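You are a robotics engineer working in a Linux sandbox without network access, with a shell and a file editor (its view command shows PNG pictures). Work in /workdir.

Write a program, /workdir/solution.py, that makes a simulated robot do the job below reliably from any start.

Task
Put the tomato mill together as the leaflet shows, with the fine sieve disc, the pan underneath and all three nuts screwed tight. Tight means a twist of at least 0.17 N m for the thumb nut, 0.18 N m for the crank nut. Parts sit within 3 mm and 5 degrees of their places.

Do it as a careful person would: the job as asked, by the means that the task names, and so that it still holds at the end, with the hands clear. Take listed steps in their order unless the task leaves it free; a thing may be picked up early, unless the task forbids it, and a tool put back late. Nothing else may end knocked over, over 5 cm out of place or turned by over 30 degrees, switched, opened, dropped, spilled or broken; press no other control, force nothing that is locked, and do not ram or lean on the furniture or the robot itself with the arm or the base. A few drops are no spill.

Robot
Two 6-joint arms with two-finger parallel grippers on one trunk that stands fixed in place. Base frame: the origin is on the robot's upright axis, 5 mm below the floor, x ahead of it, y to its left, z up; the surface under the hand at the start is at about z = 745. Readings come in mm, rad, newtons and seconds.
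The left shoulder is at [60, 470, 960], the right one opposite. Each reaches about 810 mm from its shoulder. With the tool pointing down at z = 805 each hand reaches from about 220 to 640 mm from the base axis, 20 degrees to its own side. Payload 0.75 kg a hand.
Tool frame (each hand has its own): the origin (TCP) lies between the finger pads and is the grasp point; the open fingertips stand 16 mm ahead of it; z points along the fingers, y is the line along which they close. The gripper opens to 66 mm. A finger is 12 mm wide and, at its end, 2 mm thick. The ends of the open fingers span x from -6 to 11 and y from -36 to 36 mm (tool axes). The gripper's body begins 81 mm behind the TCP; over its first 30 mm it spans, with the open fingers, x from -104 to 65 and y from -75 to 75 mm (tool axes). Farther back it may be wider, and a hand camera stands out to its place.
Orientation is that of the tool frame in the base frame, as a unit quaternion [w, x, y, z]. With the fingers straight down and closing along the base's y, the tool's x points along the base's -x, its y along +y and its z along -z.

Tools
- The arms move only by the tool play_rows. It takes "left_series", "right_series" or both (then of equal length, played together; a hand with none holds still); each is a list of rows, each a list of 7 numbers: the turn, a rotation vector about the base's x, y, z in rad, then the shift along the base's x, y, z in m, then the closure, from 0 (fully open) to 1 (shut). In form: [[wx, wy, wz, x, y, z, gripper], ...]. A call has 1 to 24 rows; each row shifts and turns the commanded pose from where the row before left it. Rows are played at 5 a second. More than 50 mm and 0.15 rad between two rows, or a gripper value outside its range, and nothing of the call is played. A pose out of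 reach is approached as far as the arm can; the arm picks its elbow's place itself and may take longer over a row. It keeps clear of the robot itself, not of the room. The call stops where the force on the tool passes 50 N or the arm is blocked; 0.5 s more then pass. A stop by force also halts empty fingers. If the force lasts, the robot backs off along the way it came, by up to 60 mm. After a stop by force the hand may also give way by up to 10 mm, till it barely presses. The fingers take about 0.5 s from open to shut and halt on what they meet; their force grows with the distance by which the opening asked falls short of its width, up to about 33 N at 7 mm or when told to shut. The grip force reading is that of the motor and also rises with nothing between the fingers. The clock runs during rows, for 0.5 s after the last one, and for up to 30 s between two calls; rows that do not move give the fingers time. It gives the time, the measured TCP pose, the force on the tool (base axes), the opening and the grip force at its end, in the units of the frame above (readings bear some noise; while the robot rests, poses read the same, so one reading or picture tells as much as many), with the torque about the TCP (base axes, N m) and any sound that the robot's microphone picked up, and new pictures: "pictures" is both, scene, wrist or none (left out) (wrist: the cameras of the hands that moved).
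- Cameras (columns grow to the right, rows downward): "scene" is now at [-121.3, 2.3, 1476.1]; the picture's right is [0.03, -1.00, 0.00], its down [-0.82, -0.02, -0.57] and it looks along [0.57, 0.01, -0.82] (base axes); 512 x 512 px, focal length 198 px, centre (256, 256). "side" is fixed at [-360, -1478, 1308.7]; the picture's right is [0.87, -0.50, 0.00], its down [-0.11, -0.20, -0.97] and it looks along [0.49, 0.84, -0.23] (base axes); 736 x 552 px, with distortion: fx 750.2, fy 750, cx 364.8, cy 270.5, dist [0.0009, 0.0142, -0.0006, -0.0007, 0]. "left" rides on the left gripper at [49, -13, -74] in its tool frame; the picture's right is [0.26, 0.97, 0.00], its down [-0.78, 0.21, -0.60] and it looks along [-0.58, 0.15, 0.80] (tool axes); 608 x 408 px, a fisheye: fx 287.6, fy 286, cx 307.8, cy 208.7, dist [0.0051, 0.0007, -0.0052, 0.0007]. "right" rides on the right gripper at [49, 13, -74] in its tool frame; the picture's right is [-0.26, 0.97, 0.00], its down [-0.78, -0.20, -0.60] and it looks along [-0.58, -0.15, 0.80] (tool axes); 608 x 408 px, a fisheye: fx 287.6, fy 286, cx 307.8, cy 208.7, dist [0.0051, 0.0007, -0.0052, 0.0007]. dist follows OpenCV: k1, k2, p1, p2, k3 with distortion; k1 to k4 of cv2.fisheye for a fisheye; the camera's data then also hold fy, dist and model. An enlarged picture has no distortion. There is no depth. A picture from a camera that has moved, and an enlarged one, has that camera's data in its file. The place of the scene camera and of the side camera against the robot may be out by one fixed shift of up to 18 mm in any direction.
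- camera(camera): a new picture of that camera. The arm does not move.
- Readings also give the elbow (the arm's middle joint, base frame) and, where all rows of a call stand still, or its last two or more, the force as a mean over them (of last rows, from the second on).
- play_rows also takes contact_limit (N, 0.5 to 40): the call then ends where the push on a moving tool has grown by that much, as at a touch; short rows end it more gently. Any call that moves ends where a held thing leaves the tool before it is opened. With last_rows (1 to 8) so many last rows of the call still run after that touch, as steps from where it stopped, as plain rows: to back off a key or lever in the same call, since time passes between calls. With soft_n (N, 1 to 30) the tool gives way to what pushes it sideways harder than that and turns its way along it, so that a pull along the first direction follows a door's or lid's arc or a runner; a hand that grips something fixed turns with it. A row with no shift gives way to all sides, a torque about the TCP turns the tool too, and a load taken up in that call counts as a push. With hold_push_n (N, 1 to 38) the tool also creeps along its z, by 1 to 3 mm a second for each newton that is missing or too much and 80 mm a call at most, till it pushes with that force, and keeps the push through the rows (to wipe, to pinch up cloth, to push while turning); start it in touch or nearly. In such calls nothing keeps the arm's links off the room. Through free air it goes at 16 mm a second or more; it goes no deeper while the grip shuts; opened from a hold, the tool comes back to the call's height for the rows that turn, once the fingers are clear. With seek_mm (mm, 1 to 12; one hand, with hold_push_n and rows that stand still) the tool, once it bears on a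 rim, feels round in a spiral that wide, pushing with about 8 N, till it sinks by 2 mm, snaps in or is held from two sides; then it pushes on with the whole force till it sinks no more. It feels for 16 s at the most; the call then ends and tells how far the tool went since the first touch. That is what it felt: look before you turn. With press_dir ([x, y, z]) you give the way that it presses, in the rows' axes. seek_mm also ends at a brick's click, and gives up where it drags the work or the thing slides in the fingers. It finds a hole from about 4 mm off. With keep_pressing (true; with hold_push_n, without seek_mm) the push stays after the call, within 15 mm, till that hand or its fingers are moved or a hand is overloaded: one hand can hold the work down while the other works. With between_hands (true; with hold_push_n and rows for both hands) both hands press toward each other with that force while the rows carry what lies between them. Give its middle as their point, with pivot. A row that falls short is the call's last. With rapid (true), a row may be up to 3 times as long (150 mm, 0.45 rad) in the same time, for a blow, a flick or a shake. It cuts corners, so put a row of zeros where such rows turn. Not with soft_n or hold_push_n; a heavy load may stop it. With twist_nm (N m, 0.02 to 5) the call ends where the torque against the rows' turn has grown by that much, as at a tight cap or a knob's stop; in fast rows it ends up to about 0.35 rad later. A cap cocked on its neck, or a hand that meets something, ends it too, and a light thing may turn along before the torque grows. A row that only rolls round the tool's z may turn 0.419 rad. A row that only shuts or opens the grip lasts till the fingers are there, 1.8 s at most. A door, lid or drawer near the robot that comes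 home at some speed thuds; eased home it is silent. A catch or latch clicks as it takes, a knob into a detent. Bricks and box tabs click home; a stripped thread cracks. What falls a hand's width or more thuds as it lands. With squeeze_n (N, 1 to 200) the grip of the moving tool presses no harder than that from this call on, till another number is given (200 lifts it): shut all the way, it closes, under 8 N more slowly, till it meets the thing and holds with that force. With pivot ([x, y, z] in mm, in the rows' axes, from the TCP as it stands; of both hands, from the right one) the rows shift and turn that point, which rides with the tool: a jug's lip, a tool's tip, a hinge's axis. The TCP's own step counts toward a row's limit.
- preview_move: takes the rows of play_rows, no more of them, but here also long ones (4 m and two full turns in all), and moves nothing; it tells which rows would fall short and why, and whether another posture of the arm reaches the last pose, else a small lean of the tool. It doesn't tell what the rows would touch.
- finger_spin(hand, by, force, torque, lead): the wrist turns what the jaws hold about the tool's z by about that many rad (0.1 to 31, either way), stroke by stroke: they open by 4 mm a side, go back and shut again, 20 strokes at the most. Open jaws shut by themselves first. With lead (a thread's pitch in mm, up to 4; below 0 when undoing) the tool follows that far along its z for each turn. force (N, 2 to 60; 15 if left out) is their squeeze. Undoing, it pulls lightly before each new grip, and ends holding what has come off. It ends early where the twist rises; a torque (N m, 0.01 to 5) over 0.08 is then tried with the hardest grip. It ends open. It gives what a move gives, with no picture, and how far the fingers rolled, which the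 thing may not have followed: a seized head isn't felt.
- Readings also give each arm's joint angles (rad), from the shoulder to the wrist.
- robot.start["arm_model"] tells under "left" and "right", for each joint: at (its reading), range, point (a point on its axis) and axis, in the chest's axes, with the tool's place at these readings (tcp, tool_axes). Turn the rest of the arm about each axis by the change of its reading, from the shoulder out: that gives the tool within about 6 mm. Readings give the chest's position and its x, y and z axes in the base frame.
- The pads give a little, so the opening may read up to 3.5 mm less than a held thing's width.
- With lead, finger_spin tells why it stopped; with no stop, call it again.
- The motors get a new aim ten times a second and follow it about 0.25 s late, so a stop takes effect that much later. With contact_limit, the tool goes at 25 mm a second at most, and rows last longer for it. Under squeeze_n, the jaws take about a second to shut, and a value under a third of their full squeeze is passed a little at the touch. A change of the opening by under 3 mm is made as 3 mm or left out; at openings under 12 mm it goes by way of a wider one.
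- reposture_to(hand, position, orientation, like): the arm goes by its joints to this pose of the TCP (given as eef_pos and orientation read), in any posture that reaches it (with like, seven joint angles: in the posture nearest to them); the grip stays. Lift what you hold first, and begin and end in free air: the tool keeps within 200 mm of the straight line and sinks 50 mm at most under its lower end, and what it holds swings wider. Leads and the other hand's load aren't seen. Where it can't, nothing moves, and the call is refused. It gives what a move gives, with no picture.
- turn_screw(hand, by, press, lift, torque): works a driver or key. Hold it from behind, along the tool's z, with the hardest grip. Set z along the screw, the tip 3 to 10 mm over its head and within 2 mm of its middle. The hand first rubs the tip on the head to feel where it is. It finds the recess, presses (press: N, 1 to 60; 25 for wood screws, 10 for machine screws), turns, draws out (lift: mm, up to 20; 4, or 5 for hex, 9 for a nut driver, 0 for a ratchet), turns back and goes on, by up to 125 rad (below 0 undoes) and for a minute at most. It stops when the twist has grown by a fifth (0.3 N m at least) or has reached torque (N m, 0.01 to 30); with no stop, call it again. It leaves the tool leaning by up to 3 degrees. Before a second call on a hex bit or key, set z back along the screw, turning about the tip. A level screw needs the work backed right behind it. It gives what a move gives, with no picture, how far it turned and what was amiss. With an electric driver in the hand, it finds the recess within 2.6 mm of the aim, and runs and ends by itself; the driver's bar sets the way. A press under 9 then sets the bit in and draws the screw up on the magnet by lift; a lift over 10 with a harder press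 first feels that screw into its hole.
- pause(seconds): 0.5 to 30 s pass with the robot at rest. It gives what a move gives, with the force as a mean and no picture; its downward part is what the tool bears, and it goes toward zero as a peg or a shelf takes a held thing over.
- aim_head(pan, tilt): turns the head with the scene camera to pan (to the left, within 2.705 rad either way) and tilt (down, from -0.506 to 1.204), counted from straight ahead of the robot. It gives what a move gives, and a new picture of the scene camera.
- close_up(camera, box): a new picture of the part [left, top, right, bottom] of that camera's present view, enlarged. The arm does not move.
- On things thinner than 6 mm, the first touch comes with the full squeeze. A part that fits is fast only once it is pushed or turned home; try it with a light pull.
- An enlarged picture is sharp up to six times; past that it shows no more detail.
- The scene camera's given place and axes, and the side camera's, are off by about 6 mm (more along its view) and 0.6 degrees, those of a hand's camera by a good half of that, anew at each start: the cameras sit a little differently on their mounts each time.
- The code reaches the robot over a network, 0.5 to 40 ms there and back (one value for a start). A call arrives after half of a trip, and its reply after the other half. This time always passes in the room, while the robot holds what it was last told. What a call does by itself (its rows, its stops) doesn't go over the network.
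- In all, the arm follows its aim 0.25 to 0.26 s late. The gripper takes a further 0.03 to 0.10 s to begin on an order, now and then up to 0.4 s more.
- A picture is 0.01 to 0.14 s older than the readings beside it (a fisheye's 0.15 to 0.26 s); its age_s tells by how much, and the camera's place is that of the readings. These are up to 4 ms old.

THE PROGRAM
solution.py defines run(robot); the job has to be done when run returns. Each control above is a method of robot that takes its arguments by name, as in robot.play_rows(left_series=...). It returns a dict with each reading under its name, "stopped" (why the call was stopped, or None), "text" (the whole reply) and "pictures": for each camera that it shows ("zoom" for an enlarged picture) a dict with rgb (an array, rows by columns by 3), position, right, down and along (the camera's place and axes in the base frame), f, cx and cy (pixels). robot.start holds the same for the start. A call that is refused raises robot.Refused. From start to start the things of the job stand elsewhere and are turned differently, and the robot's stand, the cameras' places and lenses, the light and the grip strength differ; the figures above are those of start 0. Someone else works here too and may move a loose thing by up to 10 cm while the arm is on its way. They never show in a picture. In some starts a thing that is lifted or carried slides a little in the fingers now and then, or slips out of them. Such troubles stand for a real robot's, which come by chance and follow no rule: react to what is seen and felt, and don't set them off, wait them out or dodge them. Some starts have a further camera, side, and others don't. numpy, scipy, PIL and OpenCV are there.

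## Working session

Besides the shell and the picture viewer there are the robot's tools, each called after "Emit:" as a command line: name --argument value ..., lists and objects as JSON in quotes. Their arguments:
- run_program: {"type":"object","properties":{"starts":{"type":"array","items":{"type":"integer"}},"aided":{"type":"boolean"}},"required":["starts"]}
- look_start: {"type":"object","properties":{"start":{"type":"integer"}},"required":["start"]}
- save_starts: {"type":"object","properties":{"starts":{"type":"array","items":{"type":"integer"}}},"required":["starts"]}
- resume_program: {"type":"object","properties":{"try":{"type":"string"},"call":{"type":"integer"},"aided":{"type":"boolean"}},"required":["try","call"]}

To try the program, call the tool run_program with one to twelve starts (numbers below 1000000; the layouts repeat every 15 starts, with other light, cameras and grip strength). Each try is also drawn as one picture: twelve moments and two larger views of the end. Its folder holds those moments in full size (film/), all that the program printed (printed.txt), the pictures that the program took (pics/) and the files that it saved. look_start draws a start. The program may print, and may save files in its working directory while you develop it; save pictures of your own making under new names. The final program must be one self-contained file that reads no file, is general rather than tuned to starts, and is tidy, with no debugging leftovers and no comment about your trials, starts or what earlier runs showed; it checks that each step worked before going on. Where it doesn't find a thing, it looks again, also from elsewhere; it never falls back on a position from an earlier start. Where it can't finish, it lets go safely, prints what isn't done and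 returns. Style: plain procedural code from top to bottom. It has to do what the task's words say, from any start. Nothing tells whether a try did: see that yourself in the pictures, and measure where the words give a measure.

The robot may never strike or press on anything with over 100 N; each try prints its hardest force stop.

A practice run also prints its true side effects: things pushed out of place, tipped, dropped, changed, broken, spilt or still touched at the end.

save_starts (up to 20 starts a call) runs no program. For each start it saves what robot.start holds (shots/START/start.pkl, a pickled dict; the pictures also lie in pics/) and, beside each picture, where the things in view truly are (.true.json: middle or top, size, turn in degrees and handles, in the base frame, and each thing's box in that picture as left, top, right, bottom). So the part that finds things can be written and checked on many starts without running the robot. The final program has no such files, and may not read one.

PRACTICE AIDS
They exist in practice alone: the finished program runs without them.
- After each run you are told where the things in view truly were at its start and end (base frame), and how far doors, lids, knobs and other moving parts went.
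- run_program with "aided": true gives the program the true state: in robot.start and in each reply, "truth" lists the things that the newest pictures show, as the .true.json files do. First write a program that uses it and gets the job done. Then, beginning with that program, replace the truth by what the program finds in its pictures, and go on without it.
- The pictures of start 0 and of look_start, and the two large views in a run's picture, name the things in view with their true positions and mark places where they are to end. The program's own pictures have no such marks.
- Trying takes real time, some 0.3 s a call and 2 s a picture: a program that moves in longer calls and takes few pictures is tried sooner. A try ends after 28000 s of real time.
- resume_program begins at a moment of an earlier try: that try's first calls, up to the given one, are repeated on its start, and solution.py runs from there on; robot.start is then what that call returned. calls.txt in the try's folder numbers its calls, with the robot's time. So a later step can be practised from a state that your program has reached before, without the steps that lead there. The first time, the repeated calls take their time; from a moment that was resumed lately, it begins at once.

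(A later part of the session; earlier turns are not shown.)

```bash
cd /workdir && cat src/60_handle.py
```

```text
# ---------------------------------------------------------------- measuring things

# How far a fit may turn and shift the mill, a part that stands on the level, and one that lies in the mill.
ON_TABLE = [0.03, 0.03, 3, 5, 5, 0.1]
STANDING = [0.1, 0.1, 5, 5, 5, 0.15]
LYING = [2, 2, 3, 3, 3, 1]
EYES = {'left': ('left',), 'right': HANDS}


def on_mill(height, y=0.):
    return S['mill'] @ shift(0, y * S['scale'], height * S['scale'])


def on_part(name, height, above=0.):
    """An upright pose at, or straight above, a point on the axis of a part that is already fitted."""
    T = S['mill'] @ S['fitted'][name]
    return shift(apply(sized(T), height * UP) + above * S['scale'] * UP) @ rz(yaw_of(T))


def the_work():
    """The mill with the parts on it, and the robot's own platform beside it."""
    return ([(SHAPES[name], S['mill'] @ T) for name, T in dict(S['fitted'], frame=np.eye(4)).items()]
            + [(PLATFORM, shift(180, 0, 783))])


def in_the_way(name):
    """What may hide a thing: the work, the parts in the hands and the one last let go."""
    loose = [(S['holding'][hand], tool(hand) @ T) for hand, T in S['held'].items()] + S['let go']
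    things = the_work() + [(SHAPES[other], T) for other, T in loose]
    return [(shape, T) for shape, T in things if shape is not SHAPES[name]]


def look_at(camera, name, T, margin):
    return look(camera, middle_of(name, T), radius_of(name, T) + margin)


def best_fit(views, name, guesses, spread, least=0.):
    """Fits a thing from several guesses, of which the first is preferred. Gives what fit gives."""
    window = {'frame': 2.5, 'spring': 0.8}.get(name, 1.5)
    fits = [fit(views, SHAPES[name], T, spread, in_the_way(name), window) for T in guesses]
    found, T = max(fits, key=lambda fitted: fitted[0] + (0.1 if name == 'spring' else 0.04) * (fitted is fits[0]))
    print('  see', name, [v['id'] for v in views], *['%.2f' % f for f, _ in fits], ps(T if name == 'frame' or norm((T - S['mill'])[:2, 3]) > 100 else inv(S['mill']) @ T))  # DEV
    if found < least:
        raise Trouble('the %s is not where it was expected' % name)
    return found, T


def scanned(views, name, T, reach, angle=0, levels=()):
    """The likeliest pose of a thing within so many mm and degrees of a pose, or on other levels there."""
    poses = turned(T, [0] if name in ROUND else range(-angle, angle + 1, 2))
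    poses += [raised(pose, z - T[2, 3]) for pose in poses for z in levels if abs(z - T[2, 3]) > 2]
    return scan(views, SHAPES[name], poses, reach, max(reach / 16, 0.5), in_the_way(name))[1]


def see(cameras, name, T, spread, reach=0, angle=0, least=0.4):
    """The pose of a thing that is within so many mm and degrees of where it is expected."""
    views = [look_at(camera, name, T, 8 + reach) for camera in cameras]
    return best_fit(views, name, [T, scanned(views, name, T, reach, angle)], spread, least)[1]


def see_mill(camera, reach=12, angle=6):
    S['mill'] = see([camera], 'frame', S['mill'], ON_TABLE, reach, angle)


def see_mill_from_both_sides():
    """The left camera finds the mill from its post. Where the right one sees it well too, the arms are squared."""
    see_mill('left', 20, 16)
    views = [look_at('right', 'frame', S['mill'], 8)]
    guesses = [S['mill'], scanned(views, 'frame', S['mill'], 6)]
    found, T = best_fit(views, 'frame', guesses, [0.01, 0.01, 0.01, 2, 2, 0.01])
    if found > 0.62:
        S['mill'], S['base']['left'] = T, T @ inv(S['mill']) @ S['base']['left']


def find_mill():
    """Finds the mill again, with the arms out of the way: near its last place, or else anywhere."""
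    view, last, fits = survey(), S['mill'], []
    for radius in (120, 650):
        seen = search(view, 'frame', standing('frame', range(-136, 41, 8)), [last[:3, 3]], radius)
        for T in [last] + likeliest('frame', seen, 2):
            S['mill'] = T
            fits.append(best_fit([view], 'frame', [scanned([view], 'frame', T, 24, 6)], ON_TABLE))
        found, S['mill'] = max(fits, key=lambda fitted: fitted[0])
        if found > 0.55:
            break
    see_mill('scene', 3, 0)


def see_held(hand):
    """Measures how the part sits in the fingers, between which it can slide and pivot."""
    name, T = S['holding'][hand], tool(hand) @ S['held'][hand]
    views = [look_at(camera, name, T, 14) for camera in EYES[hand]]
    pads, spread = tool(hand) @ shift(0, 0, 8), [1.5, 1.5, 1.5, 0.7, 0.7, 0.7]
    poses = [pads @ ry(angle) @ inv(pads) @ T for angle in range(-24, 25, 2)]
    guesses = [T, scan(views, SHAPES[name], poses, 10, 0.8, in_the_way(name), pads[:3, 0:3:2].T)[1]]
    found, fitted = best_fit(views, name, guesses, spread)
    if found < 0.6:
        guesses.append(scan(views, SHAPES[name], poses, 24, 1.2, in_the_way(name), pads[:3, 0:3:2].T)[1])
        honed = [hone(views, name, guess, 8, 6)[1] for guess in guesses]
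        found, fitted = best_fit(views, name, [fitted, guesses[-1]] + honed, spread)
    print('  held', name, ps(inv(T) @ fitted), gap(hand))  # DEV
    if found < 0.48 or has_slid(hand):
        raise Trouble('the %s does not sit in the fingers as it should' % name)
    S['held'][hand] = inv(tool(hand)) @ fitted


def watch():
    """Posts the left hand where its camera sees the mill's top from the side, and squares it with the mill."""
    post = S['mill'] @ tool_pose([-190, 0, 240], 5, 61)
    if norm((post - tool('left'))[:3, 3]) > 25:
        jaws('left', 66)
        travel('left', post, OVER_ALL)
        play('left', [], rest=2)
        T = see(['left'], 'frame', S['mill'], [0.5, 0.5, 1, 3, 3, 3], 5, least=0.5)
        S['base']['left'] = S['mill'] @ inv(T) @ S['base']['left']


# ---------------------------------------------------------------- picking and placing

OVER_ALL = 250

# Where the pads grip each part, how wide it is there, the headings that the tool may have, and its greatest lean.
ANY_WAY = range(0, 360, 10)
GRIPS = {'pan': ([-112, 0, 33], 15.8, [0], 45),
         'disc': ([0, 0, 12.5], 17.1, ANY_WAY, 10),
         'rotor': ([0, 0, 71], 11.3, ANY_WAY, 50),
         'spring': ([0, 0, 25], 17.7, ANY_WAY, 55),
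         'bar': ([0, 0, 5], 24.5, [90, -90], 40),
         'thumb nut': ([0, 0, 10.5], 23.6, ANY_WAY, 55),
         'crank': ([0, 0, 10], 20.2, [-10, 0, 10, 20], 30),
         'knob': ([-58.1, 0, 22], 20.7, ANY_WAY, 60),
         'crank nut': ([0, 0, 11], 24.7, ANY_WAY, 55)}


def grip_on(place, heading, lean):
    return tool_pose(np.multiply(GRIPS[place][0], S['scale']), heading, lean) @ shift(0, 0, -8)


def wall_grip(angle, radius, height, lean, roll):
    """A pinch on a round wall that flares by about the lean."""
    return rz(angle) @ tool_pose(np.array([radius, 0, height]) * S['scale'], 180, lean, roll)


def workable(hand, T):
    return reachable(hand, T) and reachable(hand, raised(T, 50)) and abs(joints_for(hand, T)[5]) < 2.8


def hand_points(pose, opening):
    """Points all over the fingers and the gripper's body."""
    finger = np.vstack([np.linspace((tip, 1, 16), (root, y, -45), 24) for tip, root in ((-3, -22), (7.5, 25))
                        for y in (19, 38)]) + [0, opening / 2, 0]
    body = np.mgrid[-104:66:8, -75:76:10, -141:-80:30].reshape(3, -1).T
    return apply(pose, np.vstack([finger, finger * [1, -1, 1], body]))


def near_work(points, margin):
    return any((apply(inv(sized(T)), points) @ planes[:, :3].T + planes[:, 3] < margin).all(1).any()
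               for shape, T in the_work() for kind, planes, _ in shape if kind == 'solid')


def clear(hand, pose, opening):
    """Whether a hand there, with its wrist and forearm, stays off the table and the work."""
    waist, shoulder = np.degrees(joints_for(hand, pose)[:2])
    elbow = SHOULDER[hand] + apply(rz(waist) @ ry(shoulder), UPPER_ARM)
    arm = np.r_[apply(pose, np.outer(range(-270, -120, 20), UP)), np.linspace(apply(pose, -WRIST * UP), elbow, 12)]
    points = hand_points(pose, opening)
    return points[:, 2].min() > S['table'] and not near_work(arm, 50) and not near_work(points, 3)


def facing(hand, name, seat, grip):
    """The seat, turned to suit the arm if the part may be turned any way."""
    if name not in ROUND + ('rotor',):
        return seat
    straight = seat @ rz(bearing(seat[:3, 3] - SHOULDER[hand]) - heading_of(seat @ grip))
    return next((T for T in turned(straight, range(0, -50, -5)) if workable(hand, T @ grip)), straight)


def awkwardness(hand, pose, bend=0.9):
    """The cost of an elbow that is bent less than wanted, and of a rolled wrist.
    After a grip that failed, the wrist prefers another side."""
    q = joints_for(hand, raised(pose, 30))
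    return 25 * max(bend - q[2], 0) + abs(q[5] - (0, 1, -1)[S['missed'] % 3]) ** 3 / 5


def grips(hand, name, T, place, leans):
    """The ways to take a part as it lies, each as its cost and the tool's pose against the part.
    The rotor is too heavy for a stretched arm."""
    bend = 1.25 if name == 'rotor' else 0.9
    floor = min(corners(name, T)[:, 2].min(), S['table'] + BOARD * S['scale'])
    for lean, heading in itertools.product(leans, GRIPS[place][2]):
        pose = T @ grip_on(place, heading, lean)
        if pose[2, 2] < -0.45 and abs(pose[2, 1]) < 0.6:
            lift = max(floor + 2 - hand_points(pose, GRIPS[place][1] + 16)[:, 2].min(), 0)
            pose = raised(pose, lift)
            if (lift < 5 or apply(pose, 16 * UP)[2] < floor + 10.5) and workable(hand, pose):
                yield lean / 12 + lift / 2 + 4 * abs(pose[2, 1]) + awkwardness(hand, pose, bend), inv(T) @ pose


def choose_grip(hand, name, T, seat, free):
    """The grip that best suits both where the part lies and where it goes, or None."""
    options = []
    for cost, grip in grips(hand, name, T, name, range(0, GRIPS[name][3] + 1, 5)):
        end = facing(hand, name, seat, grip) @ grip
        if workable(hand, end) and reachable(hand, raised(end, free)):
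            options.append((cost + awkwardness(hand, end), grip))
    options.sort(key=lambda option: option[0])
    return next((grip for _, grip in options if clear(hand, T @ grip, GRIPS[name][1] + 16)), None)


def holds(hand):
    return hand in S['held'] and gap(hand) > S['width'][hand] / 4 - 1


def has_slid(hand):
    """Whether the fingers no longer hold their part where they took it."""
    return hand in S['held'] and abs(gap(hand) - S['width'][hand]) > 4


def holding_at(hand, T):
    """The tool's pose when its part is at T."""
    return T @ inv(S['held'][hand])


def approach(hand, pose, distance=70):
    """Brings the open hand to rest short of a pose."""
    goal = eased(hand, pose @ shift(0, 0, -distance))
    jaws(hand, 66)
    near = norm((goal - tool(hand))[:2, 3]) < 20 and tool(hand)[2, 3] > pose[2, 3] + 15
    travel(hand, goal, 0 if near else OVER_ALL)
    play(hand, [], rest=1)


def close_in(hand, name, T, grip):
    """Comes up to a part and measures it from two sides on the way."""
    hovers = [T @ grip @ rz(angle) for angle in (60, -60, 30, -30) if name != 'pan']
    hovers = [pose for pose in hovers
              if workable(hand, pose @ shift(0, 0, -70)) and clear(hand, pose @ shift(0, 0, -50), 76)]
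    approach(hand, (hovers + [T @ grip])[0])
    spread = STANDING if T[2, 3] < S['table'] + 25 and tilt_of(T) < 3 else LYING
    views = [look_at(hand, name, T, 20)]
    levels = [S['table'] + z * S['scale'] for z in {0, BOARD, SEARCH[name][0]} if spread is STANDING]
    guesses = [scanned(views, name, T, 16, 6, others) for others in ([], levels)]
    T = best_fit(views, name, guesses + [T], spread, 0.42)[1]
    move(hand, T @ grip @ shift(0, 0, -30), speed=20, rest=1)
    views.append(look_at(hand, name, T, 12))
    sight = unit(middle_of(name, T) - views[0]['place'][:3, 3])
    poses = [shift(sight * depth) @ T for depth in range(-13, 14)]
    guesses = [scan(views, SHAPES[name], poses[k:k + 9], 0.7, 0.7, in_the_way(name))[1] for k in (9, 0, 18)]
    T = best_fit(views, name, [T] + guesses, spread[:5] + [1])[1]
    best_fit(views[1:], name, [T], spread, 0.42)
    return above_table(name, T)


def grasp(hand, name, T, grip, width):
    """Shuts the fingers on a part and notes how they hold it."""
    T = close_in(hand, name, T, grip)
    goal = T @ grip
    jaws(hand, width + 16)
    move(hand, goal, speed=8)
    if bears_down(hand):
        goal = raised(goal, np.clip((tool(hand) - goal)[2, 3] + 1, 0, 3))
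    settle(hand, goal, 1, 1.5, 1.2)
    blocked = norm((tool(hand) - goal)[:3, 3]) > 4
    print('  at grip', name, round(180 - tilt_of(grip)), joints(hand).round(2), between(T @ grip, tool(hand))[3:].round(1))  # DEV
    if not blocked:
        jaws(hand, 0, 12)
    if blocked or abs(jaws(hand, 0) - width * S['scale'] + 1) > 3:
        S['missed'] += 1
        raise Trouble('the fingers did not get round the %s' % name)
    S['held'][hand], S['holding'][hand], S['width'][hand] = inv(tool(hand)) @ T, name, gap(hand)
    S['taken from'][hand], S['let go'] = T, []


def pick_up(hand, name, T, grip, width):
    grasp(hand, name, T, grip, width)
    move(hand, raised(tool(hand), 50), speed=7)
    if has_slid(hand):
        raise Trouble('the %s slid in the fingers' % name)


def rests(hand, name, T, seat, free):
    """Poses to lay a part down in, on the open table or in its place, each with its cost. From most it can be
    fitted; the dearest ones leave it on its side, with its top away from the mill, to be set upright from there."""
    x = max(358 - radius_of(name, T), 300)
    spots = [(x, 260 * SIDE[hand], S['table']), (x, 380 * SIDE[hand], S['table']),
             (*middle_of(name, T)[:2], corners(name, T)[:, 2].min())]
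    for tilt, spot, direction in itertools.product((0, 90) if name in ROUND else (0,), spots, range(0, 360, 20)):
        rest = shift(spot) @ resting(name, rz(direction) @ ry(tilt))
        grip = choose_grip(hand, name, rest, seat, free)
        if grip is not None:
            yield (tilt + 180 - tilt_of(grip)) / 12 + 2 * spots.index(spot) + awkwardness(hand, rest @ grip), rest
    for aside in (70, 90, 110, 130) if tilt_of(T) > 45 else ():
        direction = bearing(SHOULDER[hand] - spots[0]) - aside * SIDE[hand] - bearing(T[:3, 2])
        yield 60, shift(spots[0]) @ resting(name, rz(direction) @ shift(-T[:3, 3]) @ T)


def lay_out(hand, name, T, seat, free):
    """Lays a part that cannot be fitted as it lies down anew, nearer or turned."""
    place = 'knob' if name == 'crank' else name
    width, plans = GRIPS[place][1], []
    options = sorted(grips(hand, name, T, place, range(0, 181, 5)), key=lambda option: option[0])
    options = [(cost, grip) for cost, grip in options if clear(hand, T @ grip, width + 16)]
    for (later, rest), (cost, grip) in itertools.product(rests(hand, name, T, seat, free), options):
        goal = rest @ rz(90 - bearing(grip[:3, 1])) if name in ROUND else rest
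        if (goal @ grip)[2, 2] < 0 and workable(hand, goal @ grip):
            plans.append((cost + awkwardness(hand, goal @ grip) + later, goal, grip))
    for _, goal, grip in sorted(plans, key=lambda plan: plan[0]):
        if clear(hand, goal @ grip, width + 12):
            print('  lay out', name, round(_, 1), ps(goal), round(180 - tilt_of(grip)))  # DEV
            pick_up(hand, name, T, grip, width)
            return put_down(hand, goal)
    raise Trouble('the %s cannot be taken as it lies' % name)


def take(hand, name, seat, free=0):
    """Picks a part up by a grip that suits its seat, unless the hand has it already."""
    if hand not in S['held']:
        T = find(hand, name)
        grip = choose_grip(hand, name, T, seat, free)
        if grip is None:
            lay_out(hand, name, T, seat, free)
            raise Trouble('the %s had to be laid out anew' % name)
        pick_up(hand, name, T, grip, GRIPS[name][1])


def lower(hand, seat):
    """Lowers the held part straight onto its seat, with a light push; where it catches, rubs it round a little.
    Gives its height over the seat."""
    weights = 1 / np.r_[np.radians([0.8, 0.8, 0.3]), 0.4, 0.4, 1]
    lowest, stalls, rubs = np.inf, 0, 0
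    while True:
        error = between(tool(hand) @ S['held'][hand], seat)
        height, J = -error[5], jacobian(hand, S['held'][hand][:3, 3])
        trace(np.degrees(error[:3]).round(1), error[3:].round(1), S['now'][hand + '_ft_force'], stalls)  # DEV
        stalls += 1
        if height < lowest - (1.8 if rubs else 0.9):
            if rubs and lowest > 4:
                see_held(hand)
                seat = shift(*np.clip(-error[3:5], -2, 2), 0) @ seat
            lowest, stalls, rubs = height, 0, 0
        if norm(error[3:5]) > 7 or rubs > 3 or stalls > 12:
            print('  caught', round(height, 1), error[3:5].round(1), stalls)  # DEV
            return max(height, norm(error[3:5]))
        if height < -3 or (height < 1.2 and stalls > 1) or (height < 2.8 and rubs):
            print('  lowered', round(height, 1), error[3:5].round(1), stalls)  # DEV
            return height
        if stalls > 2 and bears_down(hand):
            rubs += 1
            if rubs == 1: print('  rub at', round(height, 1))  # DEV
            aim, arm = joints(hand) + S['lag'][hand], {'crank': 25, 'bar': 120}.get(S['holding'][hand], np.inf)
            offsets = circle(0.6 + 1.1 * rubs, 0, count=12)
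            steps = np.c_[0 * offsets[:, :2], offsets[np.arange(13) * 3 % 12, 1] / arm, offsets]
            play(hand, [aim + correction(J, step, weights) for step in steps] + [aim])
        else:
            sink = -1.4 * inv(J)[:, 5] * ([0, 1, 1, 0, 0, 0] if stalls else 1) * (not stalls or not bears_down(hand))
            nudge(hand, sink + 0.7 * correction(J, error * [1, 1, 1, 1, 1, 0], weights))


def insert(hand, seat, height, within):
    """Lowers the held part from a height onto its seat. Where it catches, lifts it, looks again and aims aside."""
    for aside in np.r_[np.zeros((2, 3)), circle(1.4, 0, count=4)[:4]]:
        move(hand, holding_at(hand, raised(seat(), height)), speed=6, rest=1)
        see_held(hand)
        height = lower(hand, shift(aside) @ seat())
        if height < within:
            return
        height += 7
    raise Trouble('the %s catches on its way down' % S['holding'][hand])


def let_go(hand, opening=0):
    relax(hand)
    if hand in S['held']:
        S['let go'] = [(S['holding'][hand], tool(hand) @ S['held'].pop(hand))]
    jaws(hand, gap(hand) + 12)
    if opening:
        jaws(hand, opening)


def put_down(hand, T):
    if norm((holding_at(hand, T) - tool(hand))[:3, 3] * [6, 6, 1]) > 70:
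        travel(hand, holding_at(hand, raised(T, 45)), OVER_ALL)
    if S['holding'][hand] not in ('rotor', 'spring'):
        move(hand, holding_at(hand, raised(T, 10)), speed=8)
    lower(hand, T)
    let_go(hand)
    S['loose'].setdefault(S['holding'][hand], []).insert(0, T)


def park(hand):
    """Draws a hand out of the work and parks it, with the part that it holds."""
    if norm((tool(hand) - parked(hand))[:3, 3]) > 30:
        if not holds(hand):
            let_go(hand)
            move(hand, tool(hand) @ shift(0, 0, -40), speed=15)
        travel(hand, parked(hand), OVER_ALL + 50 * holds(hand))


def clear_away():
    """Puts back what the hands hold and parks them."""
    for hand in HANDS[::-1]:
        if holds(hand):
            put_down(hand, S['taken from'][hand])
        park(hand)


# ---------------------------------------------------------------- moving the mill

# The way, in mm, over which the mill swings round by one radian when it is drawn by its side.
TRAIL = 110


def trailing(aside, goal):
    """The mill's poses on its straight way to a goal, drawn by a point of its rim so many degrees aside of that way.
    It swings in behind the hand, which adds only a few degrees of its own."""
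    way, shares = between(S['mill'], goal), np.linspace(0, 1, 6)
    turns = 2 * np.arctan(np.tan(np.radians(aside) / 2) * np.exp(-shares * norm(way[3:]) / TRAIL)) - np.radians(aside)
    turns += shares * np.clip(way[2] - turns[-1], -0.1, 0.1)
    return [stepped(S['mill'], np.r_[angle * UP, way[3:] * share]) for share, angle in zip(shares, turns)]


def on_rim(hand, pose):
    return eased(hand, pose, pose[:3, 1], 1.02)


def plan_draw(hand, goal):
    """The pinch on the rim that leaves the mill turned most like the goal, and the mill's poses on the way."""
    ahead, options = bearing(apply(inv(S['mill']), goal[:3, 3])), []
    for aside, roll in itertools.product(range(-110, 111, 10), (-90, 90)):
        grip, poses = wall_grip(ahead + aside, 73.9, 146.6, 22, roll), trailing(aside, goal)
        try:
            start, end = on_rim(hand, poses[0] @ grip), on_rim(hand, poses[-1] @ grip)
        except Trouble:
            continue
        if all(workable(hand, T) for T in (start, raised(start, 60), end)) and clear(hand, start, 32):
            cost = 20 * norm(between(poses[0] @ grip, start)) ** 2 + awkwardness(hand, start) + awkwardness(hand, end)
            options.append((cost + abs(yaw_of(inv(goal) @ poses[-1])) + abs(aside) / 30, grip, poses))
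    if not options:
        raise Trouble('the %s arm cannot reach the mill' % hand)
    return min(options, key=lambda option: option[0])[1:]


def draw_mill(hand, grip, poses):
    """Draws the mill along like a barrow, with the pinched side just off the table, so that it cannot tip."""
    jaws(hand, 66)
    travel(hand, eased(hand, on_rim(hand, S['mill'] @ grip) @ shift(0, 0, -50)), OVER_ALL)
    play(hand, [], rest=1)
    see_mill(hand)
    start = on_rim(hand, S['mill'] @ grip)
    jaws(hand, 32)
    move(hand, start, speed=10)
    settle(hand, start, 1.5, 2, 2)
    if abs(jaws(hand, 0) - 5.5) > 4:
        raise Trouble('the fingers did not get hold of the mill')
    way = [on_rim(hand, raised(T @ grip, 18)) for T in poses[1:]]
    S['mill'] = poses[-1]
    move(hand, *way, speed=7, rest=2, touching=True)
    print('  slid', hand, round(bearing(grip[:3, 3])), ps(poses[-1]), between(way[-1], tool(hand))[3:].round(), gap(hand), S['now'][hand + '_wrist_torque'][2], S['now'][hand + '_ft_force'])  # DEV
    nudge(hand, (joints_for(hand, way[-1]) - joints(hand)) * [1, 0, 0, 0, 0, 0])
    print('  slid', between(way[-1], tool(hand))[3:].round(), gap(hand))  # DEV
    move(hand, shift(0, 0, (start - tool(hand))[2, 3]) @ tool(hand), speed=4)
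    let_go(hand, 32)
    park(hand)
    find_mill()


def fetch_mill():
    """Brings the mill to where an upright tool reaches all of it, its open front toward the left arm.
    Where the way there is too short for that turn, it is drawn to the left first."""
    work = shift(288, -38, S['table']) @ rz(-95)
    for leeway in np.arange(12, 28, 2) + 14 * bool(S['tried']):
        mill, miss = S['mill'], between(S['mill'], work)
        if norm(miss[3:]) < leeway and -0.19 < miss[2] < leeway / 100:
            return
        clear_away()
        if abs(yaw_of(mill)) < 45 and mill[0, 3] > 340:
            near = mill @ shift(miss[3] / mill[0, 0] + 5, 0, 0) @ rz(-15)
            draw_mill('left', *plan_draw('left', shift(0, min(120 - near[1, 3], 0), 0) @ near))
            continue
        grip, poses = plan_draw('right', work)
        detour = min(-0.6 * TRAIL * between(poses[-1], work)[2], 130 - mill[1, 3])
        if detour > 8:
            draw_mill('left', *plan_draw('left', shift(20, max(detour, 40) - miss[4], 0) @ work))
        else:
            draw_mill('right', grip, poses)
    raise Trouble('the mill could not be brought within reach')
```

```bash
cd /workdir && sed -n 205,216p runs/042_start45/trace.txt | cut -c1-200; cat dev/trace.py; grep -n " 47[3-9]\.\| 48[0-1]\." runs/042_start45/calls.txt | cut -c1-200
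```

```text
456   lowered -1.5 [-0.2 -0.3] 2
461   see frame [115] 0.77 0.76 [283.1 -43.4 745.6 yaw -96.2 tilt 0.1 -0.1]
462   see frame [116] 0.79 0.79 [283.3 -43.1 745.6 yaw -96.2 tilt 0.1 -0.1]
464   see spring [117, 118] 0.75 0.74 [-1.1 -0.1 113.0 yaw 150.0 tilt 0.7 -0.3]
464   FITTED spring [-1.1 -0.1 113.0 yaw 150.0 tilt 0.7 -0.3] [-0.3  0.  -0. ]
470   see bar [119] 0.96 0.96 0.96 [508.5 -236.6 764.0 yaw -9.0 tilt -0.0 -0.0]
472   see bar [119, 120] 0.76 0.77 0.76 0.67 [508.7 -236.7 763.7 yaw -9.0 tilt -0.0 -0.1]
472   see bar [120] 0.98 [509.4 -236.6 763.7 yaw -8.3 tilt -0.0 -0.1]
474   at grip bar 0 [ 0.47  0.77  1.36  0.01  1.03 -0.95] [ 0.5 -0.3 -0. ]
479 Trying again, as the right arm stopped: stopped in row 17 (right hand): the held thing left the tool; the commanded pose is now the measured one.
493   search frame [(0.56, [284, -43], 0), (0.16, [282, 85], 0), (0.16, [228, 88], 0)]
493   see frame [121] 0.88 [283.5 -43.1 745.6 yaw -96.2 tilt 0.1 -0.1]
import sys,pickle
exec(open('src/10_arm.py').read())
np.set_printoptions(precision=1,suppress=True,linewidth=200,floatmode='fixed')
run,h,a,b=sys.argv[1],sys.argv[2],int(sys.argv[3]),int(sys.argv[4])
L=pickle.load(open(run+'/log.pkl','rb'))
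def pose(r): S['now']=r;return read_pose(h)
P=pose(L[0][2])
for i,(n,kw,r) in enumerate(L):
    if h+'_eef_pos' not in r: continue
    T=pose(r)
    if a<=i<=b and (h+'_series' in kw or n!='play_rows'):
        C=P
        for row in kw.get(h+'_series',[]): C=stepped(C,np.array(row[:6])*[1,1,1,1000,1000,1000])
        print(i,len(kw.get(h+'_series',[])),'dc',np.round((inverse(h,C)-inverse(h,P))*1000).astype(int),'dq',np.round((inverse(h,T)-inverse(h,P))*1000).astype(int),T[:3,3],'q12',inverse(h,T)[1:3].round(2).tolist(),'F',r[h+'_ft_force'],r[h+'_wrist_torque'][2],r[h+'_finger_gap'],(r['stopped'] or '')[:60])
    P=T
311:311 473.9 s play_rows
312:312 474.8 s play_rows
313:313 476.4 s play_rows
314:314 478.4 s play_rows
315:315 480.6 s play_rows
```

```bash
cd /workdir && cat src/70_steps.py src/80_run.py
```

```text
# ---------------------------------------------------------------- the steps

SAG = ry(-3.5)


def check_seat(cameras, name, seat, within=3.):
    """Looks whether the part that was let go sits in its place; if not, it counts as loose where it is.
    The crank sags until its nut is on."""
    T = seat() @ rz(yaw_of(inv(seat()) @ S['let go'][0][1]))
    expected = T @ SAG if name == 'crank' else T
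    T = see(cameras, name, expected, LYING, 12 if name == 'pan' else 4, 4)
    miss = between(T, seat())
    print('  FITTED', name, ps(inv(S['mill']) @ T), miss[3:].round(1))  # DEV
    if norm(miss[3:]) > within or tilt_of(inv(expected) @ T) > 4 or (name == 'pan' and abs(miss[2]) > 0.05):
        S['loose'][name] = [T]
        raise Trouble('the %s does not sit in its place' % name)
    S['fitted'][name], S['let go'] = inv(S['mill']) @ T, []


def bring(hand, T):
    """Carries the held part to a pose over the mill, and looks at both."""
    travel(hand, eased(hand, holding_at(hand, T)), 215 + (tool(hand) - tool(hand) @ S['held'][hand])[2, 3])
    play(hand, [], rest=1)
    if hand == 'right':
        see_mill_from_both_sides()
    see_held(hand)
    if hand == 'left':
        see_mill(hand, angle=0)


def fit_pan(hand='left'):
    """The pan would pivot in a grip on its handle. So it is carried by its wall, and then slid in by the handle."""
    def seat():
        return on_mill(9.6)

    def nose_up(x, angle=9.5):
        return S['mill'] @ shift(x - 48, 0, 0) @ ry(-angle) @ shift(48, 0, 0)

    T = find(hand, 'pan')
    x, y, _ = (inv(S['mill']) @ T)[:3, 3]
    if not (-170 < x < 30 and abs(y) < 25 and abs(yaw_of(inv(S['mill']) @ T)) < 15):
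        pick_up(hand, 'pan', T, wall_grip(155, 51.3, 36, 7, 90), 2.5)
        T = S['mill'] @ shift(-145, 0, 0)
        travel(hand, holding_at(hand, raised(T, 14)), 130, 25)
        lower(hand, T)
        let_go(hand)
        move(hand, tool(hand) @ shift(0, 0, -50), speed=15)
    grip = grip_on('pan', 0, 45 if 'bar' in S['fitted'] else 15)
    approach(hand, T @ grip)
    S['let go'] = [('pan', T)]
    see_mill(hand, 6, 2)
    grasp(hand, 'pan', T, grip, GRIPS['pan'][1])
    S['width'][hand] = np.inf
    if (inv(S['mill']) @ T)[0, 3] < -100:
        move(hand, holding_at(hand, nose_up(-135)), speed=4)
        settle(hand, holding_at(hand, nose_up(-135)), 2, 1.5, 2)
        view = look_at(hand, 'pan', nose_up(-135), 10)
        tipped = scan([view], SHAPES['pan'], [nose_up(-135, angle) for angle in range(15)], 5, 1)[1]
        print('  tipped', view['id'], ps(inv(S['mill']) @ tipped), gap(hand))  # DEV
        truth('catch pan')  # DEV
        if tilt_of(tipped) < 5.5:
            S['loose']['pan'] = [nose_up(-135, 0)]
            raise Trouble("the pan's nose did not come up")
        move(hand, holding_at(hand, nose_up(-75)), speed=8)
        move(hand, *[holding_at(hand, seat() @ shift(x, 0, 2)) for x in (-40, -8)], speed=6)
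    S['loose']['pan'] = [seat()]
    move(hand, holding_at(hand, raised(seat(), 2)), speed=3)
    settle(hand, holding_at(hand, raised(seat(), 1)), height=2, point=S['held'][hand][:3, 3])
    let_go(hand, 60)
    move(hand, tool(hand) @ shift(40, 0, -50), speed=12, rest=1)
    truth('pan', 'frame')  # DEV
    see_mill(hand)
    check_seat([hand], 'pan', seat, 1.8)


def fit_part(name, hand, seat, free):
    """Lowers a part onto its seat, from a height at which it is free of all that guides it."""
    def turned_seat(height=0):
        return raised(facing(hand, name, seat(), inv(S['held'][hand])), height)

    if hand == 'right':
        watch()
    take(hand, name, seat(), free)
    bring(hand, turned_seat(free + (18 if hand == 'right' else 65)))
    if name == 'crank':
        rotor = see(HANDS, 'rotor', S['mill'] @ S['fitted']['rotor'], [0.5, 0.5, 5, 1, 1, 0.3], 1, 20)
        S['fitted']['rotor'] = inv(S['mill']) @ rotor
    S['loose'][name] = [turned_seat()]
    insert(hand, turned_seat, free, 4)
    let_go(hand, 50)
    move(hand, raised(tool(hand), 45), speed=12, rest=1)
    if hand == 'left':
        park(hand)
        see_mill('scene')
        watch()
        hover(on_mill(120))
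    else:
        see_mill_from_both_sides()
    check_seat(HANDS, name, seat, 4 if name in ('spring', 'crank') else 3)


def over(T, hand='right'):
    """The upright tool round a nut or hub, rolled as it is now."""
    return tool_pose(T[:3, 3] + 19 * UP, heading_of(tool(hand)))


def hover(T, hand='right'):
    jaws(hand, 50)
    pose = tool_pose(T[:3, 3] + 55 * UP, bearing(T[:3, 3] - SHOULDER[hand]))
    travel(hand, eased(hand, pose), 0 if norm((pose - tool(hand))[:2, 3]) < 20 else OVER_ALL)
    play(hand, [], rest=1)
    see_mill_from_both_sides()


def turn_crank(hand='right'):
    """Turns the crank by its hub till the knob is almost at the front, where the left hand can take it."""
    watch()
    for _ in range(4):
        hover(on_part('crank', 0))
        views = [look(camera, on_part('crank', 15)[:3, 3], 70) for camera in HANDS]
        poses = [T @ SAG for T in turned(on_part('crank', 0), range(0, 360, 2))]
        T = best_fit(views, 'crank', [scan(views, SHAPES['crank'], poses, 2, 1)[1], poses[0]], LYING, 0.45)[1]
        S['fitted']['crank'] = inv(S['mill']) @ T
        angle = wrap(yaw_of(S['fitted']['crank']) + 14)
        if abs(angle) < 6:
            return
        move(hand, over(raised(T, 38)), speed=10)
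        roll(hand, -np.radians(angle) / 2)
        jaws(hand, 36)
        move(hand, over(raised(T, 3)), speed=8)
        settle(hand, over(raised(T, 3)))
        jaws(hand, 0, 20)
        S['fitted']['crank'] = S['fitted']['crank'] @ rz(-angle)
        roll(hand, joints(hand)[5] + np.radians(angle), 0.15, twist_nm=0.25)
        let_go(hand)
    raise Trouble('the crank does not turn to the front')


def hold_back(name, hand='left'):
    """Keeps the work from turning along with a nut: holds the crank's knob, or presses on the mill's rim."""
    grip = S['mill'] @ tool_pose(np.array([-63, 0, 177 if name == 'crank nut' else 168]) * S['scale'], 0, 78, 180)
    move(hand, raised(grip @ shift(0, 0, -120), 35), straight=False)
    move(hand, grip @ shift(0, 0, -50), grip, speed=12)
    settle(hand, grip, 1.5, 2, 2)
    if name != 'crank nut':
        move(hand, raised(grip, -35), speed=4, touching=True)
        print('  pressed', ps(inv(S['mill']) @ tool(hand)), S['now']['left_ft_force'])  # DEV
    elif abs(jaws(hand, 0, 15) - 20 * S['scale']) > 4:
        raise Trouble("the fingers did not get round the crank's knob")


def start_nut(name, tip, hand='right'):
    """Sets a nut on the tip of its thread and gives its pose there."""
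    take(hand, name, tip())
    grip = inv(S['held'][hand])
    bring(hand, raised(facing(hand, name, tip(), grip), 35))
    top = facing(hand, name, see(HANDS, 'tip', tip(), [0.01, 0.01, 0.01, 2, 2, 1], 2), grip)
    insert(hand, lambda: raised(top, -4.8), 14, 2.8)
    T = tool(hand) @ S['held'][hand]
    let_go(hand, 42)
    return shift(T[:3, 3])


def nut_on(name, tip):
    """The pose of the nut on a thread, or None if the thread is bare."""
    hover(tip())
    views = [look_at(camera, name, raised(tip(), -8), 15) for camera in HANDS]
    T = scan(views, SHAPES[name], [raised(tip(), -depth) for depth in range(3, 14)], 3, 0.75, in_the_way(name))[1]
    found, T = fit(views, SHAPES[name], T, [0.1, 0.1, 0.1, 3, 3, 1], in_the_way(name))
    print('  nut on', round(found, 2), ps(inv(S['mill']) @ T))  # DEV
    return T if found > 0.55 else None


def grip_nut(name, T, hand='right'):
    """Rolls the open hand back round a nut and grips it lightly. Sightings from opposite sides give its middle."""
    let_go(hand, 42)
    middles = []
    for angle in (np.pi - 2.75, -2.75):
        roll(hand, angle)
        views = [look_at(camera, name, T, 12) for camera in (hand, 'left')]
        T = best_fit(views, name, [scanned(views[:1], name, T, 10), T], [0.1, 0.1, 0.1, 3, 3, 1], 0.5)[1]
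        middles.append(T[:3, 3])
    T = shift(np.mean(middles, 0))
    settle(hand, over(T), 0.5, 1.5, point=(0, 0, 10), tries=5)
    jaws(hand, 0, 14)
    return T


def tighten(hand='right'):
    """Twists with the hardest grip, till the wrist reads ample torque or the fingers have slid round the nut.
    Gives the torque that was kept up."""
    jaws(hand, 0)
    start, torques = joints(hand)[5], [0, 0]
    while joints(hand)[5] < start + 0.5 and min(torques[-2:]) < 0.3 and torques[-1] < 0.37 and len(torques) < 45:
        play(hand, [joints(hand) + S['lag'][hand] + [0, 0, 0, 0, 0, 0.012 if torques[-1] > 0.15 else 0.02]])
        torques.append(S['now'][hand + '_wrist_torque'][2])
    print('  TIGHTEN', torques[2:], round(joints(hand)[5] - start, 3), gap(hand))  # DEV
    print('TIGHT', sorted(torques)[-3:], round(joints(hand)[5] - start, 2))  # DEV
    return max(sorted(torques)[-2], torques[-1] - 0.07)


def fit_nut(name, tip, seat, hand='right'):
    """Starts a nut on its thread, screws it down stroke by stroke and tightens it."""
    watch()
    T = nut_on(name, tip) if S['attempt'] and hand not in S['held'] else None
    if T is None:
        T = start_nut(name, tip)
    move(hand, over(T), speed=8)
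    save_state('set%d' % S['done'])  # DEV
    hold_back(name)
    resisted, left, wanted = False, np.inf, 0.28
    for _ in range(20):
        T = grip_nut(name, T)
        before, left = left, (T - seat())[2, 3]
        resisted = resisted or left > before - 0.3
        print('  left', round(left, 1), gap(hand), gap('left'))  # DEV
        if resisted and left < 1.5:
            torque = tighten()
            if torque >= wanted:
                break
            if torque > 0.17:
                wanted = max(wanted - 0.03, 0.22)
                continue
        firm = resisted and left >= 1.5
        if resisted:
            jaws(hand, 0, 200 if firm else 14)
        nudge(hand, -inv(jacobian(hand, (0, 0, 0)))[:, 5] * [0, 1, 1, 0, 0, 0])
        resisted = not roll(hand, 2.8, 0.3 if left > 2.2 else 0.12, twist_nm=0.16 if firm else 0.08)
        T = raised(T, 0 if resisted else -0.9)
    else:
        raise Trouble('the %s does not come tight' % name)
    let_go(hand, 50)
    move(hand, eased(hand, raised(tool(hand), 40)), speed=12)
    let_go('left', 66)
    move('left', raised(tool('left'), 10), raised(tool('left') @ shift(0, 0, -90), 10), speed=15, rest=1)
    see_mill_from_both_sides()
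    S['let go'] = [(name, seat())]
    check_seat(HANDS, name, seat)


def crank_seat():
    """On the rotor's square, in the quarter turn that suits the right arm."""
    seat = on_part('rotor', 79)
    return seat @ rz(90 * round(wrap(45 - yaw_of(seat)) / 90))


STEPS = (
    ('pan', fit_pan),
    ('fine sieve disc', lambda: fit_part('disc', 'left', lambda: on_mill(75.3), 14)),
    ('rotor', lambda: fit_part('rotor', 'right', lambda: on_part('disc', 3.6), 26)),
    ('spring', lambda: fit_part('spring', 'right', lambda: on_part('rotor', 75, -41), 78)),
    ('cross bar', lambda: fit_part('bar', 'right', lambda: on_mill(145.7), 42)),
    ('first thumb nut', lambda: fit_nut('thumb nut', lambda: on_mill(164.4, -STUD), lambda: on_mill(153.2, -STUD))),
    ('second thumb nut', lambda: fit_nut('thumb nut', lambda: on_mill(164.4, STUD), lambda: on_mill(153.2, STUD))),
    ('crank', lambda: fit_part('crank', 'right', crank_seat, 31)),
    ('knob to the front', turn_crank),
    ('crank nut', lambda: fit_nut('crank nut', lambda: on_part('crank', 6, 15.5), lambda: on_part('crank', 6, 5.5))),
)


def persist(step):
    """Tries a step several times, drawing back and looking afresh after each failure."""
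    for S['attempt'] in range(10):
        try:
            if S['attempt']:
                if S['attempt'] % 2 == 0 or any(map(has_slid, HANDS)):
                    clear_away()
                park('right')
                park('left')
                find_mill()
            fetch_mill()
            return step()
        except Trouble as trouble:
            print('Trying again, as %s.' % trouble)
            save_state('trouble%d_%d' % (S['done'], S['attempt']))  # DEV
            if S['attempt'] >= globals().get('PATIENCE', 9): break  # DEV
    raise Trouble('a step failed again and again')


def run(robot):
    S.update(scale=1.02, missed=0, stops=0, done=0, loose={}, tried={}, fitted={}, held={}, holding={}, width={})
    S.update({'taken from': {}, 'let go': []})
    try:
        if 'BLOB' in globals(): load_state(robot)  # DEV
        else:  # DEV
            take_stock(calibrate(robot))
        for _, step in STEPS[S['done']:globals().get('LAST')]:
            save_state(str(S['done']))  # DEV
            persist(step)
            S['done'] += 1
    except Trouble as trouble:
        print('Giving up, as %s. Not done: %s.' % (trouble, ', '.join(name for name, _ in STEPS[S['done']:])))
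    for _ in range(3):
        try:
            return clear_away()
        except Trouble as trouble:
            print('While clearing away, %s.' % trouble)
```

```bash
cd /workdir && cat src/50_find.py; sed -n 150,314p src/10_arm.py
```

```text
# ---------------------------------------------------------------- finding things

# How high over the table each thing is laid out, how fine the search for it is, and the least score that counts.
SEARCH = {'frame': (0, 5, 0.2), 'pan': (BOARD, 4, 0.58), 'disc': (BOARD, 3, 0.5), 'rotor': (13.6, 3, 0.48),
          'spring': (BOARD, 2, 0.42), 'bar': (19, 3, 0.7), 'thumb nut': (BOARD, 2, 0.65),
          'crank': (BOARD, 2.5, 0.55), 'crank nut': (BOARD, 2, 0.65)}

# How a part that has fallen may lie, other than upright: its tilt, and its turn about its own axis.
FALLEN = {'pan': [(7, spin) for spin in range(0, 360, 90)], 'disc': [(14, 0)], 'bar': [(20, 0), (8, 90)],
          'rotor': [(tilt, spin) for tilt in (16, 25, 34, 118) for spin in range(0, 360, 45)], 'spring': [(90, 0)],
          'thumb nut': [(90, 0)], 'crank': [(90, 90), (90, -90)], 'crank nut': [(90, 0)]}


def is_coarse(view, T):
    """Whether a sieve disc has large holes: then its pattern outlasts a blur."""
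    spots = np.dstack(np.meshgrid(np.arange(-45, 45, 0.5), np.arange(-45, 45, 0.5), [2.]))
    tones = np.log(sample(view['rgb'], project(view, apply(sized(T), spots))).mean(2) + 10)
    pattern = cv2.GaussianBlur(tones, (0, 0), 3) - cv2.GaussianBlur(tones, (0, 0), 6)
    return np.median(abs(pattern[abs(norm(spots) - 29) < 11])) > 0.05


def standing(name, yaws):
    """The poses in which a thing is laid out, over the table's level."""
    return turned(shift(0, 0, SEARCH[name][0] * S['scale']), [0] if name in ROUND else yaws)


def resting(name, attitude):
    """A thing in some attitude, set on the level with its middle over the origin."""
    return shift(*-middle_of(name, attitude)[:2], -corners(name, attitude)[:, 2].min()) @ attitude


def above_table(name, T):
    return raised(T, max(S['table'] - corners(name, T)[:, 2].min(), 0))


def fallen(name):
    return [raised(resting(name, rz(direction) @ ry(tilt) @ rz(spin)), BOARD / 2)
            for tilt, spin in FALLEN[name] for direction in range(0, 360, 15)]


def search(view, name, attitudes, near=(MIDDLE,), radius=650):
    """Looks for a thing within a radius round some points; gives its likely poses, with scores."""
    step = SEARCH[name][1]
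    reach = step * round(min(24 * step, norm(view['place'][:3, 3] - near[-1]) / 10, 72) / step)
    places = [shift(x, y, S['table']) for x in np.arange(190 + reach, 800, 2 * reach)
              for y in np.arange(-600, 660, 2 * reach) if norm(np.array(near)[:, :2] - [x, y]).min() < radius + reach]
    seen = sightings(view, name, attitudes, places, reach, step)
    print('  search', name, [(round(float(score), 2), T[:2, 3].astype(int).tolist(), int(tilt_of(T))) for score, T in seen[:3]])  # DEV
    return [(score, T) for score, T in seen if not (name == 'disc' and is_coarse(view, T))]


def likeliest(name, seen, count, share=1.):
    return [T for score, T in seen[:count] if score > share * SEARCH[name][2]]


def lookouts(hand):
    """Pictures of the table: first the scene camera's, then a hand camera's from several places."""
    park(hand)
    yield survey()
    for x, y in ((470, 280), (440, 120), (280, 260), (500, 440)):
        jaws(hand, 66)
        travel(hand, tool_pose([x, y * SIDE[hand], S['table'] + OVER_ALL], -25 * SIDE[hand], -8), OVER_ALL)
        play(hand, [], rest=2)
        yield snap(hand, [104, 4, 504, 404])


def within_reach(hand, point):
    heading = bearing(point - SHOULDER[hand])
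    return any(workable(hand, tool_pose(point + 15 * UP, heading, lean)) for lean in range(-20, 61, 4))


def inspect(hand, name, T, view):
    """Looks closely, from two sides, at what seems to be a part. Gives what fit gives.
    A nut that is upside down shows most edges of an upright one too, so in doubt it counts as upside down."""
    middle, views = middle_of(name, T), []
    pose = raised(eased(hand, tool_pose(middle + 30 * UP, bearing(middle - SHOULDER[hand]))), -30)
    distance = next((way for way in range(100, 240, 20)
                     if all(clear(hand, P, 76) for P in turned(pose @ shift(0, 0, 25 - way), range(-50, 51, 25)))), 240)
    for angle in (50, -50):
        approach(hand, pose @ rz(angle), distance)
        views.append(look_at(hand, name, T, 25))
    guesses = [hone([view] + views, name, T, 15, 14)[1]]
    guesses += [guesses[0] @ shift(0, 0, 16.5) @ rx(180)] * ('nut' in name)
    fits = [best_fit(views, name, [guess, hone(views, name, guess, 6, 6)[1]], [4, 4, 4, 3, 3, 3]) for guess in guesses]
    found, T = max(fits, key=lambda fitted: fitted[0] + tilt_of(fitted[1]) / 2200)
    print('  inspect', name, [v['id'] for v in views], round(found, 2), round(looks_amiss(views[0], name, T), 2), ps(T), round(tilt_of(T)))  # DEV
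    return found - looks_amiss(views[0], name, T), T


def look_for(hand, name):
    """Searches for a part, upright or fallen: first round the places where it has been, then on the whole side."""
    whole_side, inspected = [np.array([480, 250 * SIDE[hand], S['table']])], []
    for view in lookouts(hand):
        for near, radius in ((S['tried'].get(name, whole_side), 110), (whole_side, 330)):
            for attitudes in (standing(name, range(0, 360, 10)), fallen(name)):
                for T in likeliest(name, search(view, name, attitudes, near, radius), 3, 0.9):
                    new = all(norm((T - other).ravel()) > 3 for other in inspected)
                    if new and within_reach(hand, middle_of(name, T)) and norm((T - S['mill'])[:2, 3]) > 70:
                        inspected.append(T)
                        found, T = inspect(hand, name, T, view)
                        if found > 0.5:
                            return above_table(name, T)
    raise Trouble('the %s is not to be seen' % name)


def find(hand, name):
    """Where a loose part was seen last; once that place was tried, where and how it lies now."""
    T = S['loose'][name].pop(0) if S['loose'].get(name) else look_for(hand, name)
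    S['tried'].setdefault(name, []).append(T[:3, 3])
    return T


def take_stock(views):
    """Finds the mill, the size of things by it, and the parts."""
    for view in lookouts('right'):
        for T in likeliest('frame', search(view, 'frame', standing('frame', range(-32, 33, 8))), 2):
            S['scale'] = 1.02
            for pictures, reach in (([view], 5), ([view], 3), ([view] + views, 2), ([view] + views, 1)):
                found, T = fit(pictures, SHAPES['frame'], T, [0.01, 0.01, 3, 5, 5, 2], reach=reach, growth=0.05)
            print('  mill', round(found, 2), ps(T), S['scale'])  # DEV
            if found < 0.45:
                continue
            S['mill'], S['table'] = T, T[2, 3]
            for name in ('pan', 'disc', 'bar'):
                S['loose'][name] = likeliest(name, search(view, name, standing(name, range(-16, 17, 8))), 1)
            for bar in S['loose']['bar']:
                for name in ('rotor', 'spring', 'thumb nut', 'crank', 'crank nut'):
                    seen = search(view, name, standing(name, range(-16, 17, 8)), [bar[:3, 3]], 160)
                    S['loose'][name] = likeliest(name, seen, 1 + (name == 'thumb nut'))
            return
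    raise Trouble('the mill is not to be seen')


def reachable(hand, T):
    q = joints_for(hand, T)
    return q[1] < 1.17 and 0.5 < q[2] < 2.9 and abs(q[3]) < 2 and 0.35 < q[4] < 2.12 and abs(q[5]) < 3


def slack(q):
    """How far the command leads each joint while it turns backward and forward, from weight and friction."""
    load = 1.3 * np.cos(q[1]) + 6.6 * np.sin(q[1]) + 3.9 * np.sin(q[1] + q[2])
    return np.array([[-1.5, -3 - 3.7 * load, -16, -3, -4, -3], [1.5, -2, -3, 3, 4, 3]]) / 1000


def read_pose(hand):
    w, x, y, z = S['now'][hand + '_orientation']
    return shift(S['now'][hand + '_eef_pos']) @ turn(Rotation.from_quat([x, y, z, w]).as_rotvec())


def joints(hand):
    return inverse(hand, read_pose(hand))


def tool(hand):
    return true_pose(hand, joints(hand))


def gap(hand):
    return S['now'][hand + '_finger_gap']


def bears_down(hand):
    """Whether the hand pushes on something below it, by more than the joints' friction makes out."""
    return S['now'][hand + '_ft_force'][2] > 7


# ---------------------------------------------------------------- moving

def send(hand, rows, **options):
    try:
        S['now'] = S['robot'].play_rows(**{hand + '_series': rows}, **options)
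    except S['robot'].Refused as refusal:
        raise Trouble('the %s arm refused to move: %s' % (hand, refusal))
    return S['now']['stopped'] or 'out of reach' * ('out of reach' in S['now']['text'])


def play(hand, aims, rest=0, **options):
    """Commands a series of joint angles, a row or more each, and notes how far the joints stay behind.
    A stretched arm's shoulder goes slowly, or its effort would read as a force on the tool."""
    last = forward(hand, joints(hand) + S['lag'][hand])
    rows = []
    for q in aims:
        pose, before = forward(hand, q), inverse(hand, last)
        step = between(last, pose)
        effort = abs(q[1] - before[1]) / max(min(q[2], before[2]) ** 3, 0.6) * min(1 + S['stops'] / 2, 3)
        count = int(max(norm(step[:3]) / 0.148, norm(step[3:]) / 49, effort / 0.018)) + 1
        rows += [np.r_[step[:3] / count, step[3:] / count / 1000, S['closure'][hand]].tolist()] * count
        last = pose
    rows += [[0.] * 6 + [S['closure'][hand]]] * rest
    for first in range(0, len(rows), 24):
        stopped = send(hand, rows[first:first + 24], **options)
        if stopped:
            S['lag'][hand] = slack(joints(hand)).mean(0)
            S['stops'] += 'force' in stopped
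            raise Trouble('the %s arm stopped: %s' % (hand, stopped))
    S['lag'][hand] = inverse(hand, last) - joints(hand)


def move(hand, *poses, speed=30., rest=0, straight=True, touching=False):
    """Goes through the poses at so many mm a row, in straight lines or by its joints, leading each by its slack."""
    last = tool(hand)
    path = [joints(hand)]
    for pose in poses:
        step, start = between(last, pose), path[-1]
        change = joints_for(hand, pose) - start
        angle = norm(step[:3]) if straight else abs(change).max()
        count = int(max(norm(step[3:]) / speed, angle / min(0.125, speed / 120))) + 1
        shares = list(np.arange(1, count + 1) / count)
        if norm(step[3:]) / count > 10:
            shares[-1:] = [1 - 0.4 / count, 1 - 0.1 / count, 1]
        path += [joints_for(hand, stepped(last, step * k)) if straight else start + change * k for k in shares]
        last = pose
    lead, aims = S['lag'][hand], []
    for before, q in zip(path, path[1:]):
        lead = np.clip(lead + (q - before) * [1, 6, 2, 1, 1, 1], *slack(q))
        aims.append(q + lead)
    play(hand, aims, rest)
    if not touching:
        S['lag'][hand] += 0.6 * (np.clip(S['lag'][hand], *slack(path[-1])) - S['lag'][hand])


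def relax(hand):
    """Takes the push off what the hand touches."""
    q = joints(hand)
    play(hand, [q + slack(q).mean(0)])


def eased(hand, T, axis=None, bend=0.8):
    """The pose, leaned about an axis or away from the shoulder, as little as lets the elbow bend that far."""
    axis = np.cross(unit((T[:3, 3] - SHOULDER[hand]) * [1, 1, 0]), UP) if axis is None else axis
    poses = [stepped(T, np.r_[axis * np.radians(lean), 0, 0, 0]) for lean in sorted(range(-70, 70, 2), key=abs)]
    poses = [pose for pose in poses if reachable(hand, pose)]
    if not poses:
        raise Trouble('the %s arm cannot reach there' % hand)
    return max(poses, key=lambda pose: min(joints_for(hand, pose)[2], bend))


def travel(hand, goal, height, speed=35.):
    """Goes up to a height over the table, across, and down to the goal."""
    start, end = (eased(hand, raised(T, max(S['table'] + height - T[2, 3], 0))) for T in (tool(hand), goal))
    if start[2, 3] > tool(hand)[2, 3] + 3:
        move(hand, start, speed=speed)
    move(hand, end, speed=speed, straight=False)
    if end[2, 3] > goal[2, 3]:
        move(hand, goal, speed=speed)


def jacobian(hand, point):
    here = tool(hand) @ shift(point)
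    return np.array([between(here, true_pose(hand, joints(hand) + 1e-4 * e) @ shift(point)) / 1e-4
                     for e in np.eye(6)]).T


def correction(J, error, weights):
    """The change of the joints that takes an error out. The shoulder sticks, so the others make it."""
    return np.linalg.lstsq(J * weights[:, None] * [1, 0, 1, 1, 1, 1], error * weights, rcond=1e-9)[0]


def nudge(hand, change):
    """Turns the joints by a little, keeping any push."""
    q, lag = joints(hand), S['lag'][hand]
    back, ahead = slack(q)
    lead = np.clip(lag + change * [1, 3, 1, 1, 1, 1], np.minimum(back, lag), np.maximum(ahead, lag))
    play(hand, [q + change + lead])


def settle(hand, goal, within=0.7, height=1.2, tilt=0.8, point=(0, 0, 0), tries=7):
    """Trims the tool onto the goal."""
    weights = 1 / np.r_[np.radians([tilt, tilt, tilt / 2]), within, within, height]
    for attempt in range(tries):
        error = between(tool(hand) @ shift(point), goal @ shift(point))
        if max(norm(part) for part in np.split(error * weights, [3, 5])) < 1:
            break
        J = jacobian(hand, point)
        change = correction(J, error, weights)
        if norm((error - J @ change) * weights) > 0.8 and attempt < tries - 2:
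            move(hand, goal, speed=3)
        else:
            nudge(hand, 0.7 * change)


def roll(hand, angle, step=0.41, **options):
    """Rolls the wrist alone, to an angle; tells whether it got there."""
    aim = joints(hand) + S['lag'][hand]
    count = int(abs(angle - aim[5]) / step) + 1
    row = np.r_[forward(hand, aim)[:3, 2] * (angle - aim[5]) / count, 0, 0, 0, S['closure'][hand]].tolist()
    stopped = any(send(hand, [row] * min(count - first, 24), **options) for first in range(0, count, 24))
    S['lag'][hand] = slack(aim).mean(0) if stopped else np.r_[aim[:5], angle] - joints(hand)
    return not stopped


def jaws(hand, opening, squeeze=200):
    """Opens the fingers to so many mm, or shuts them at 0."""
    S['closure'][hand] = float(np.clip(1 - opening / 66, 0, 1))
    play(hand, [], rest=2, squeeze_n=squeeze)
    return gap(hand)
```

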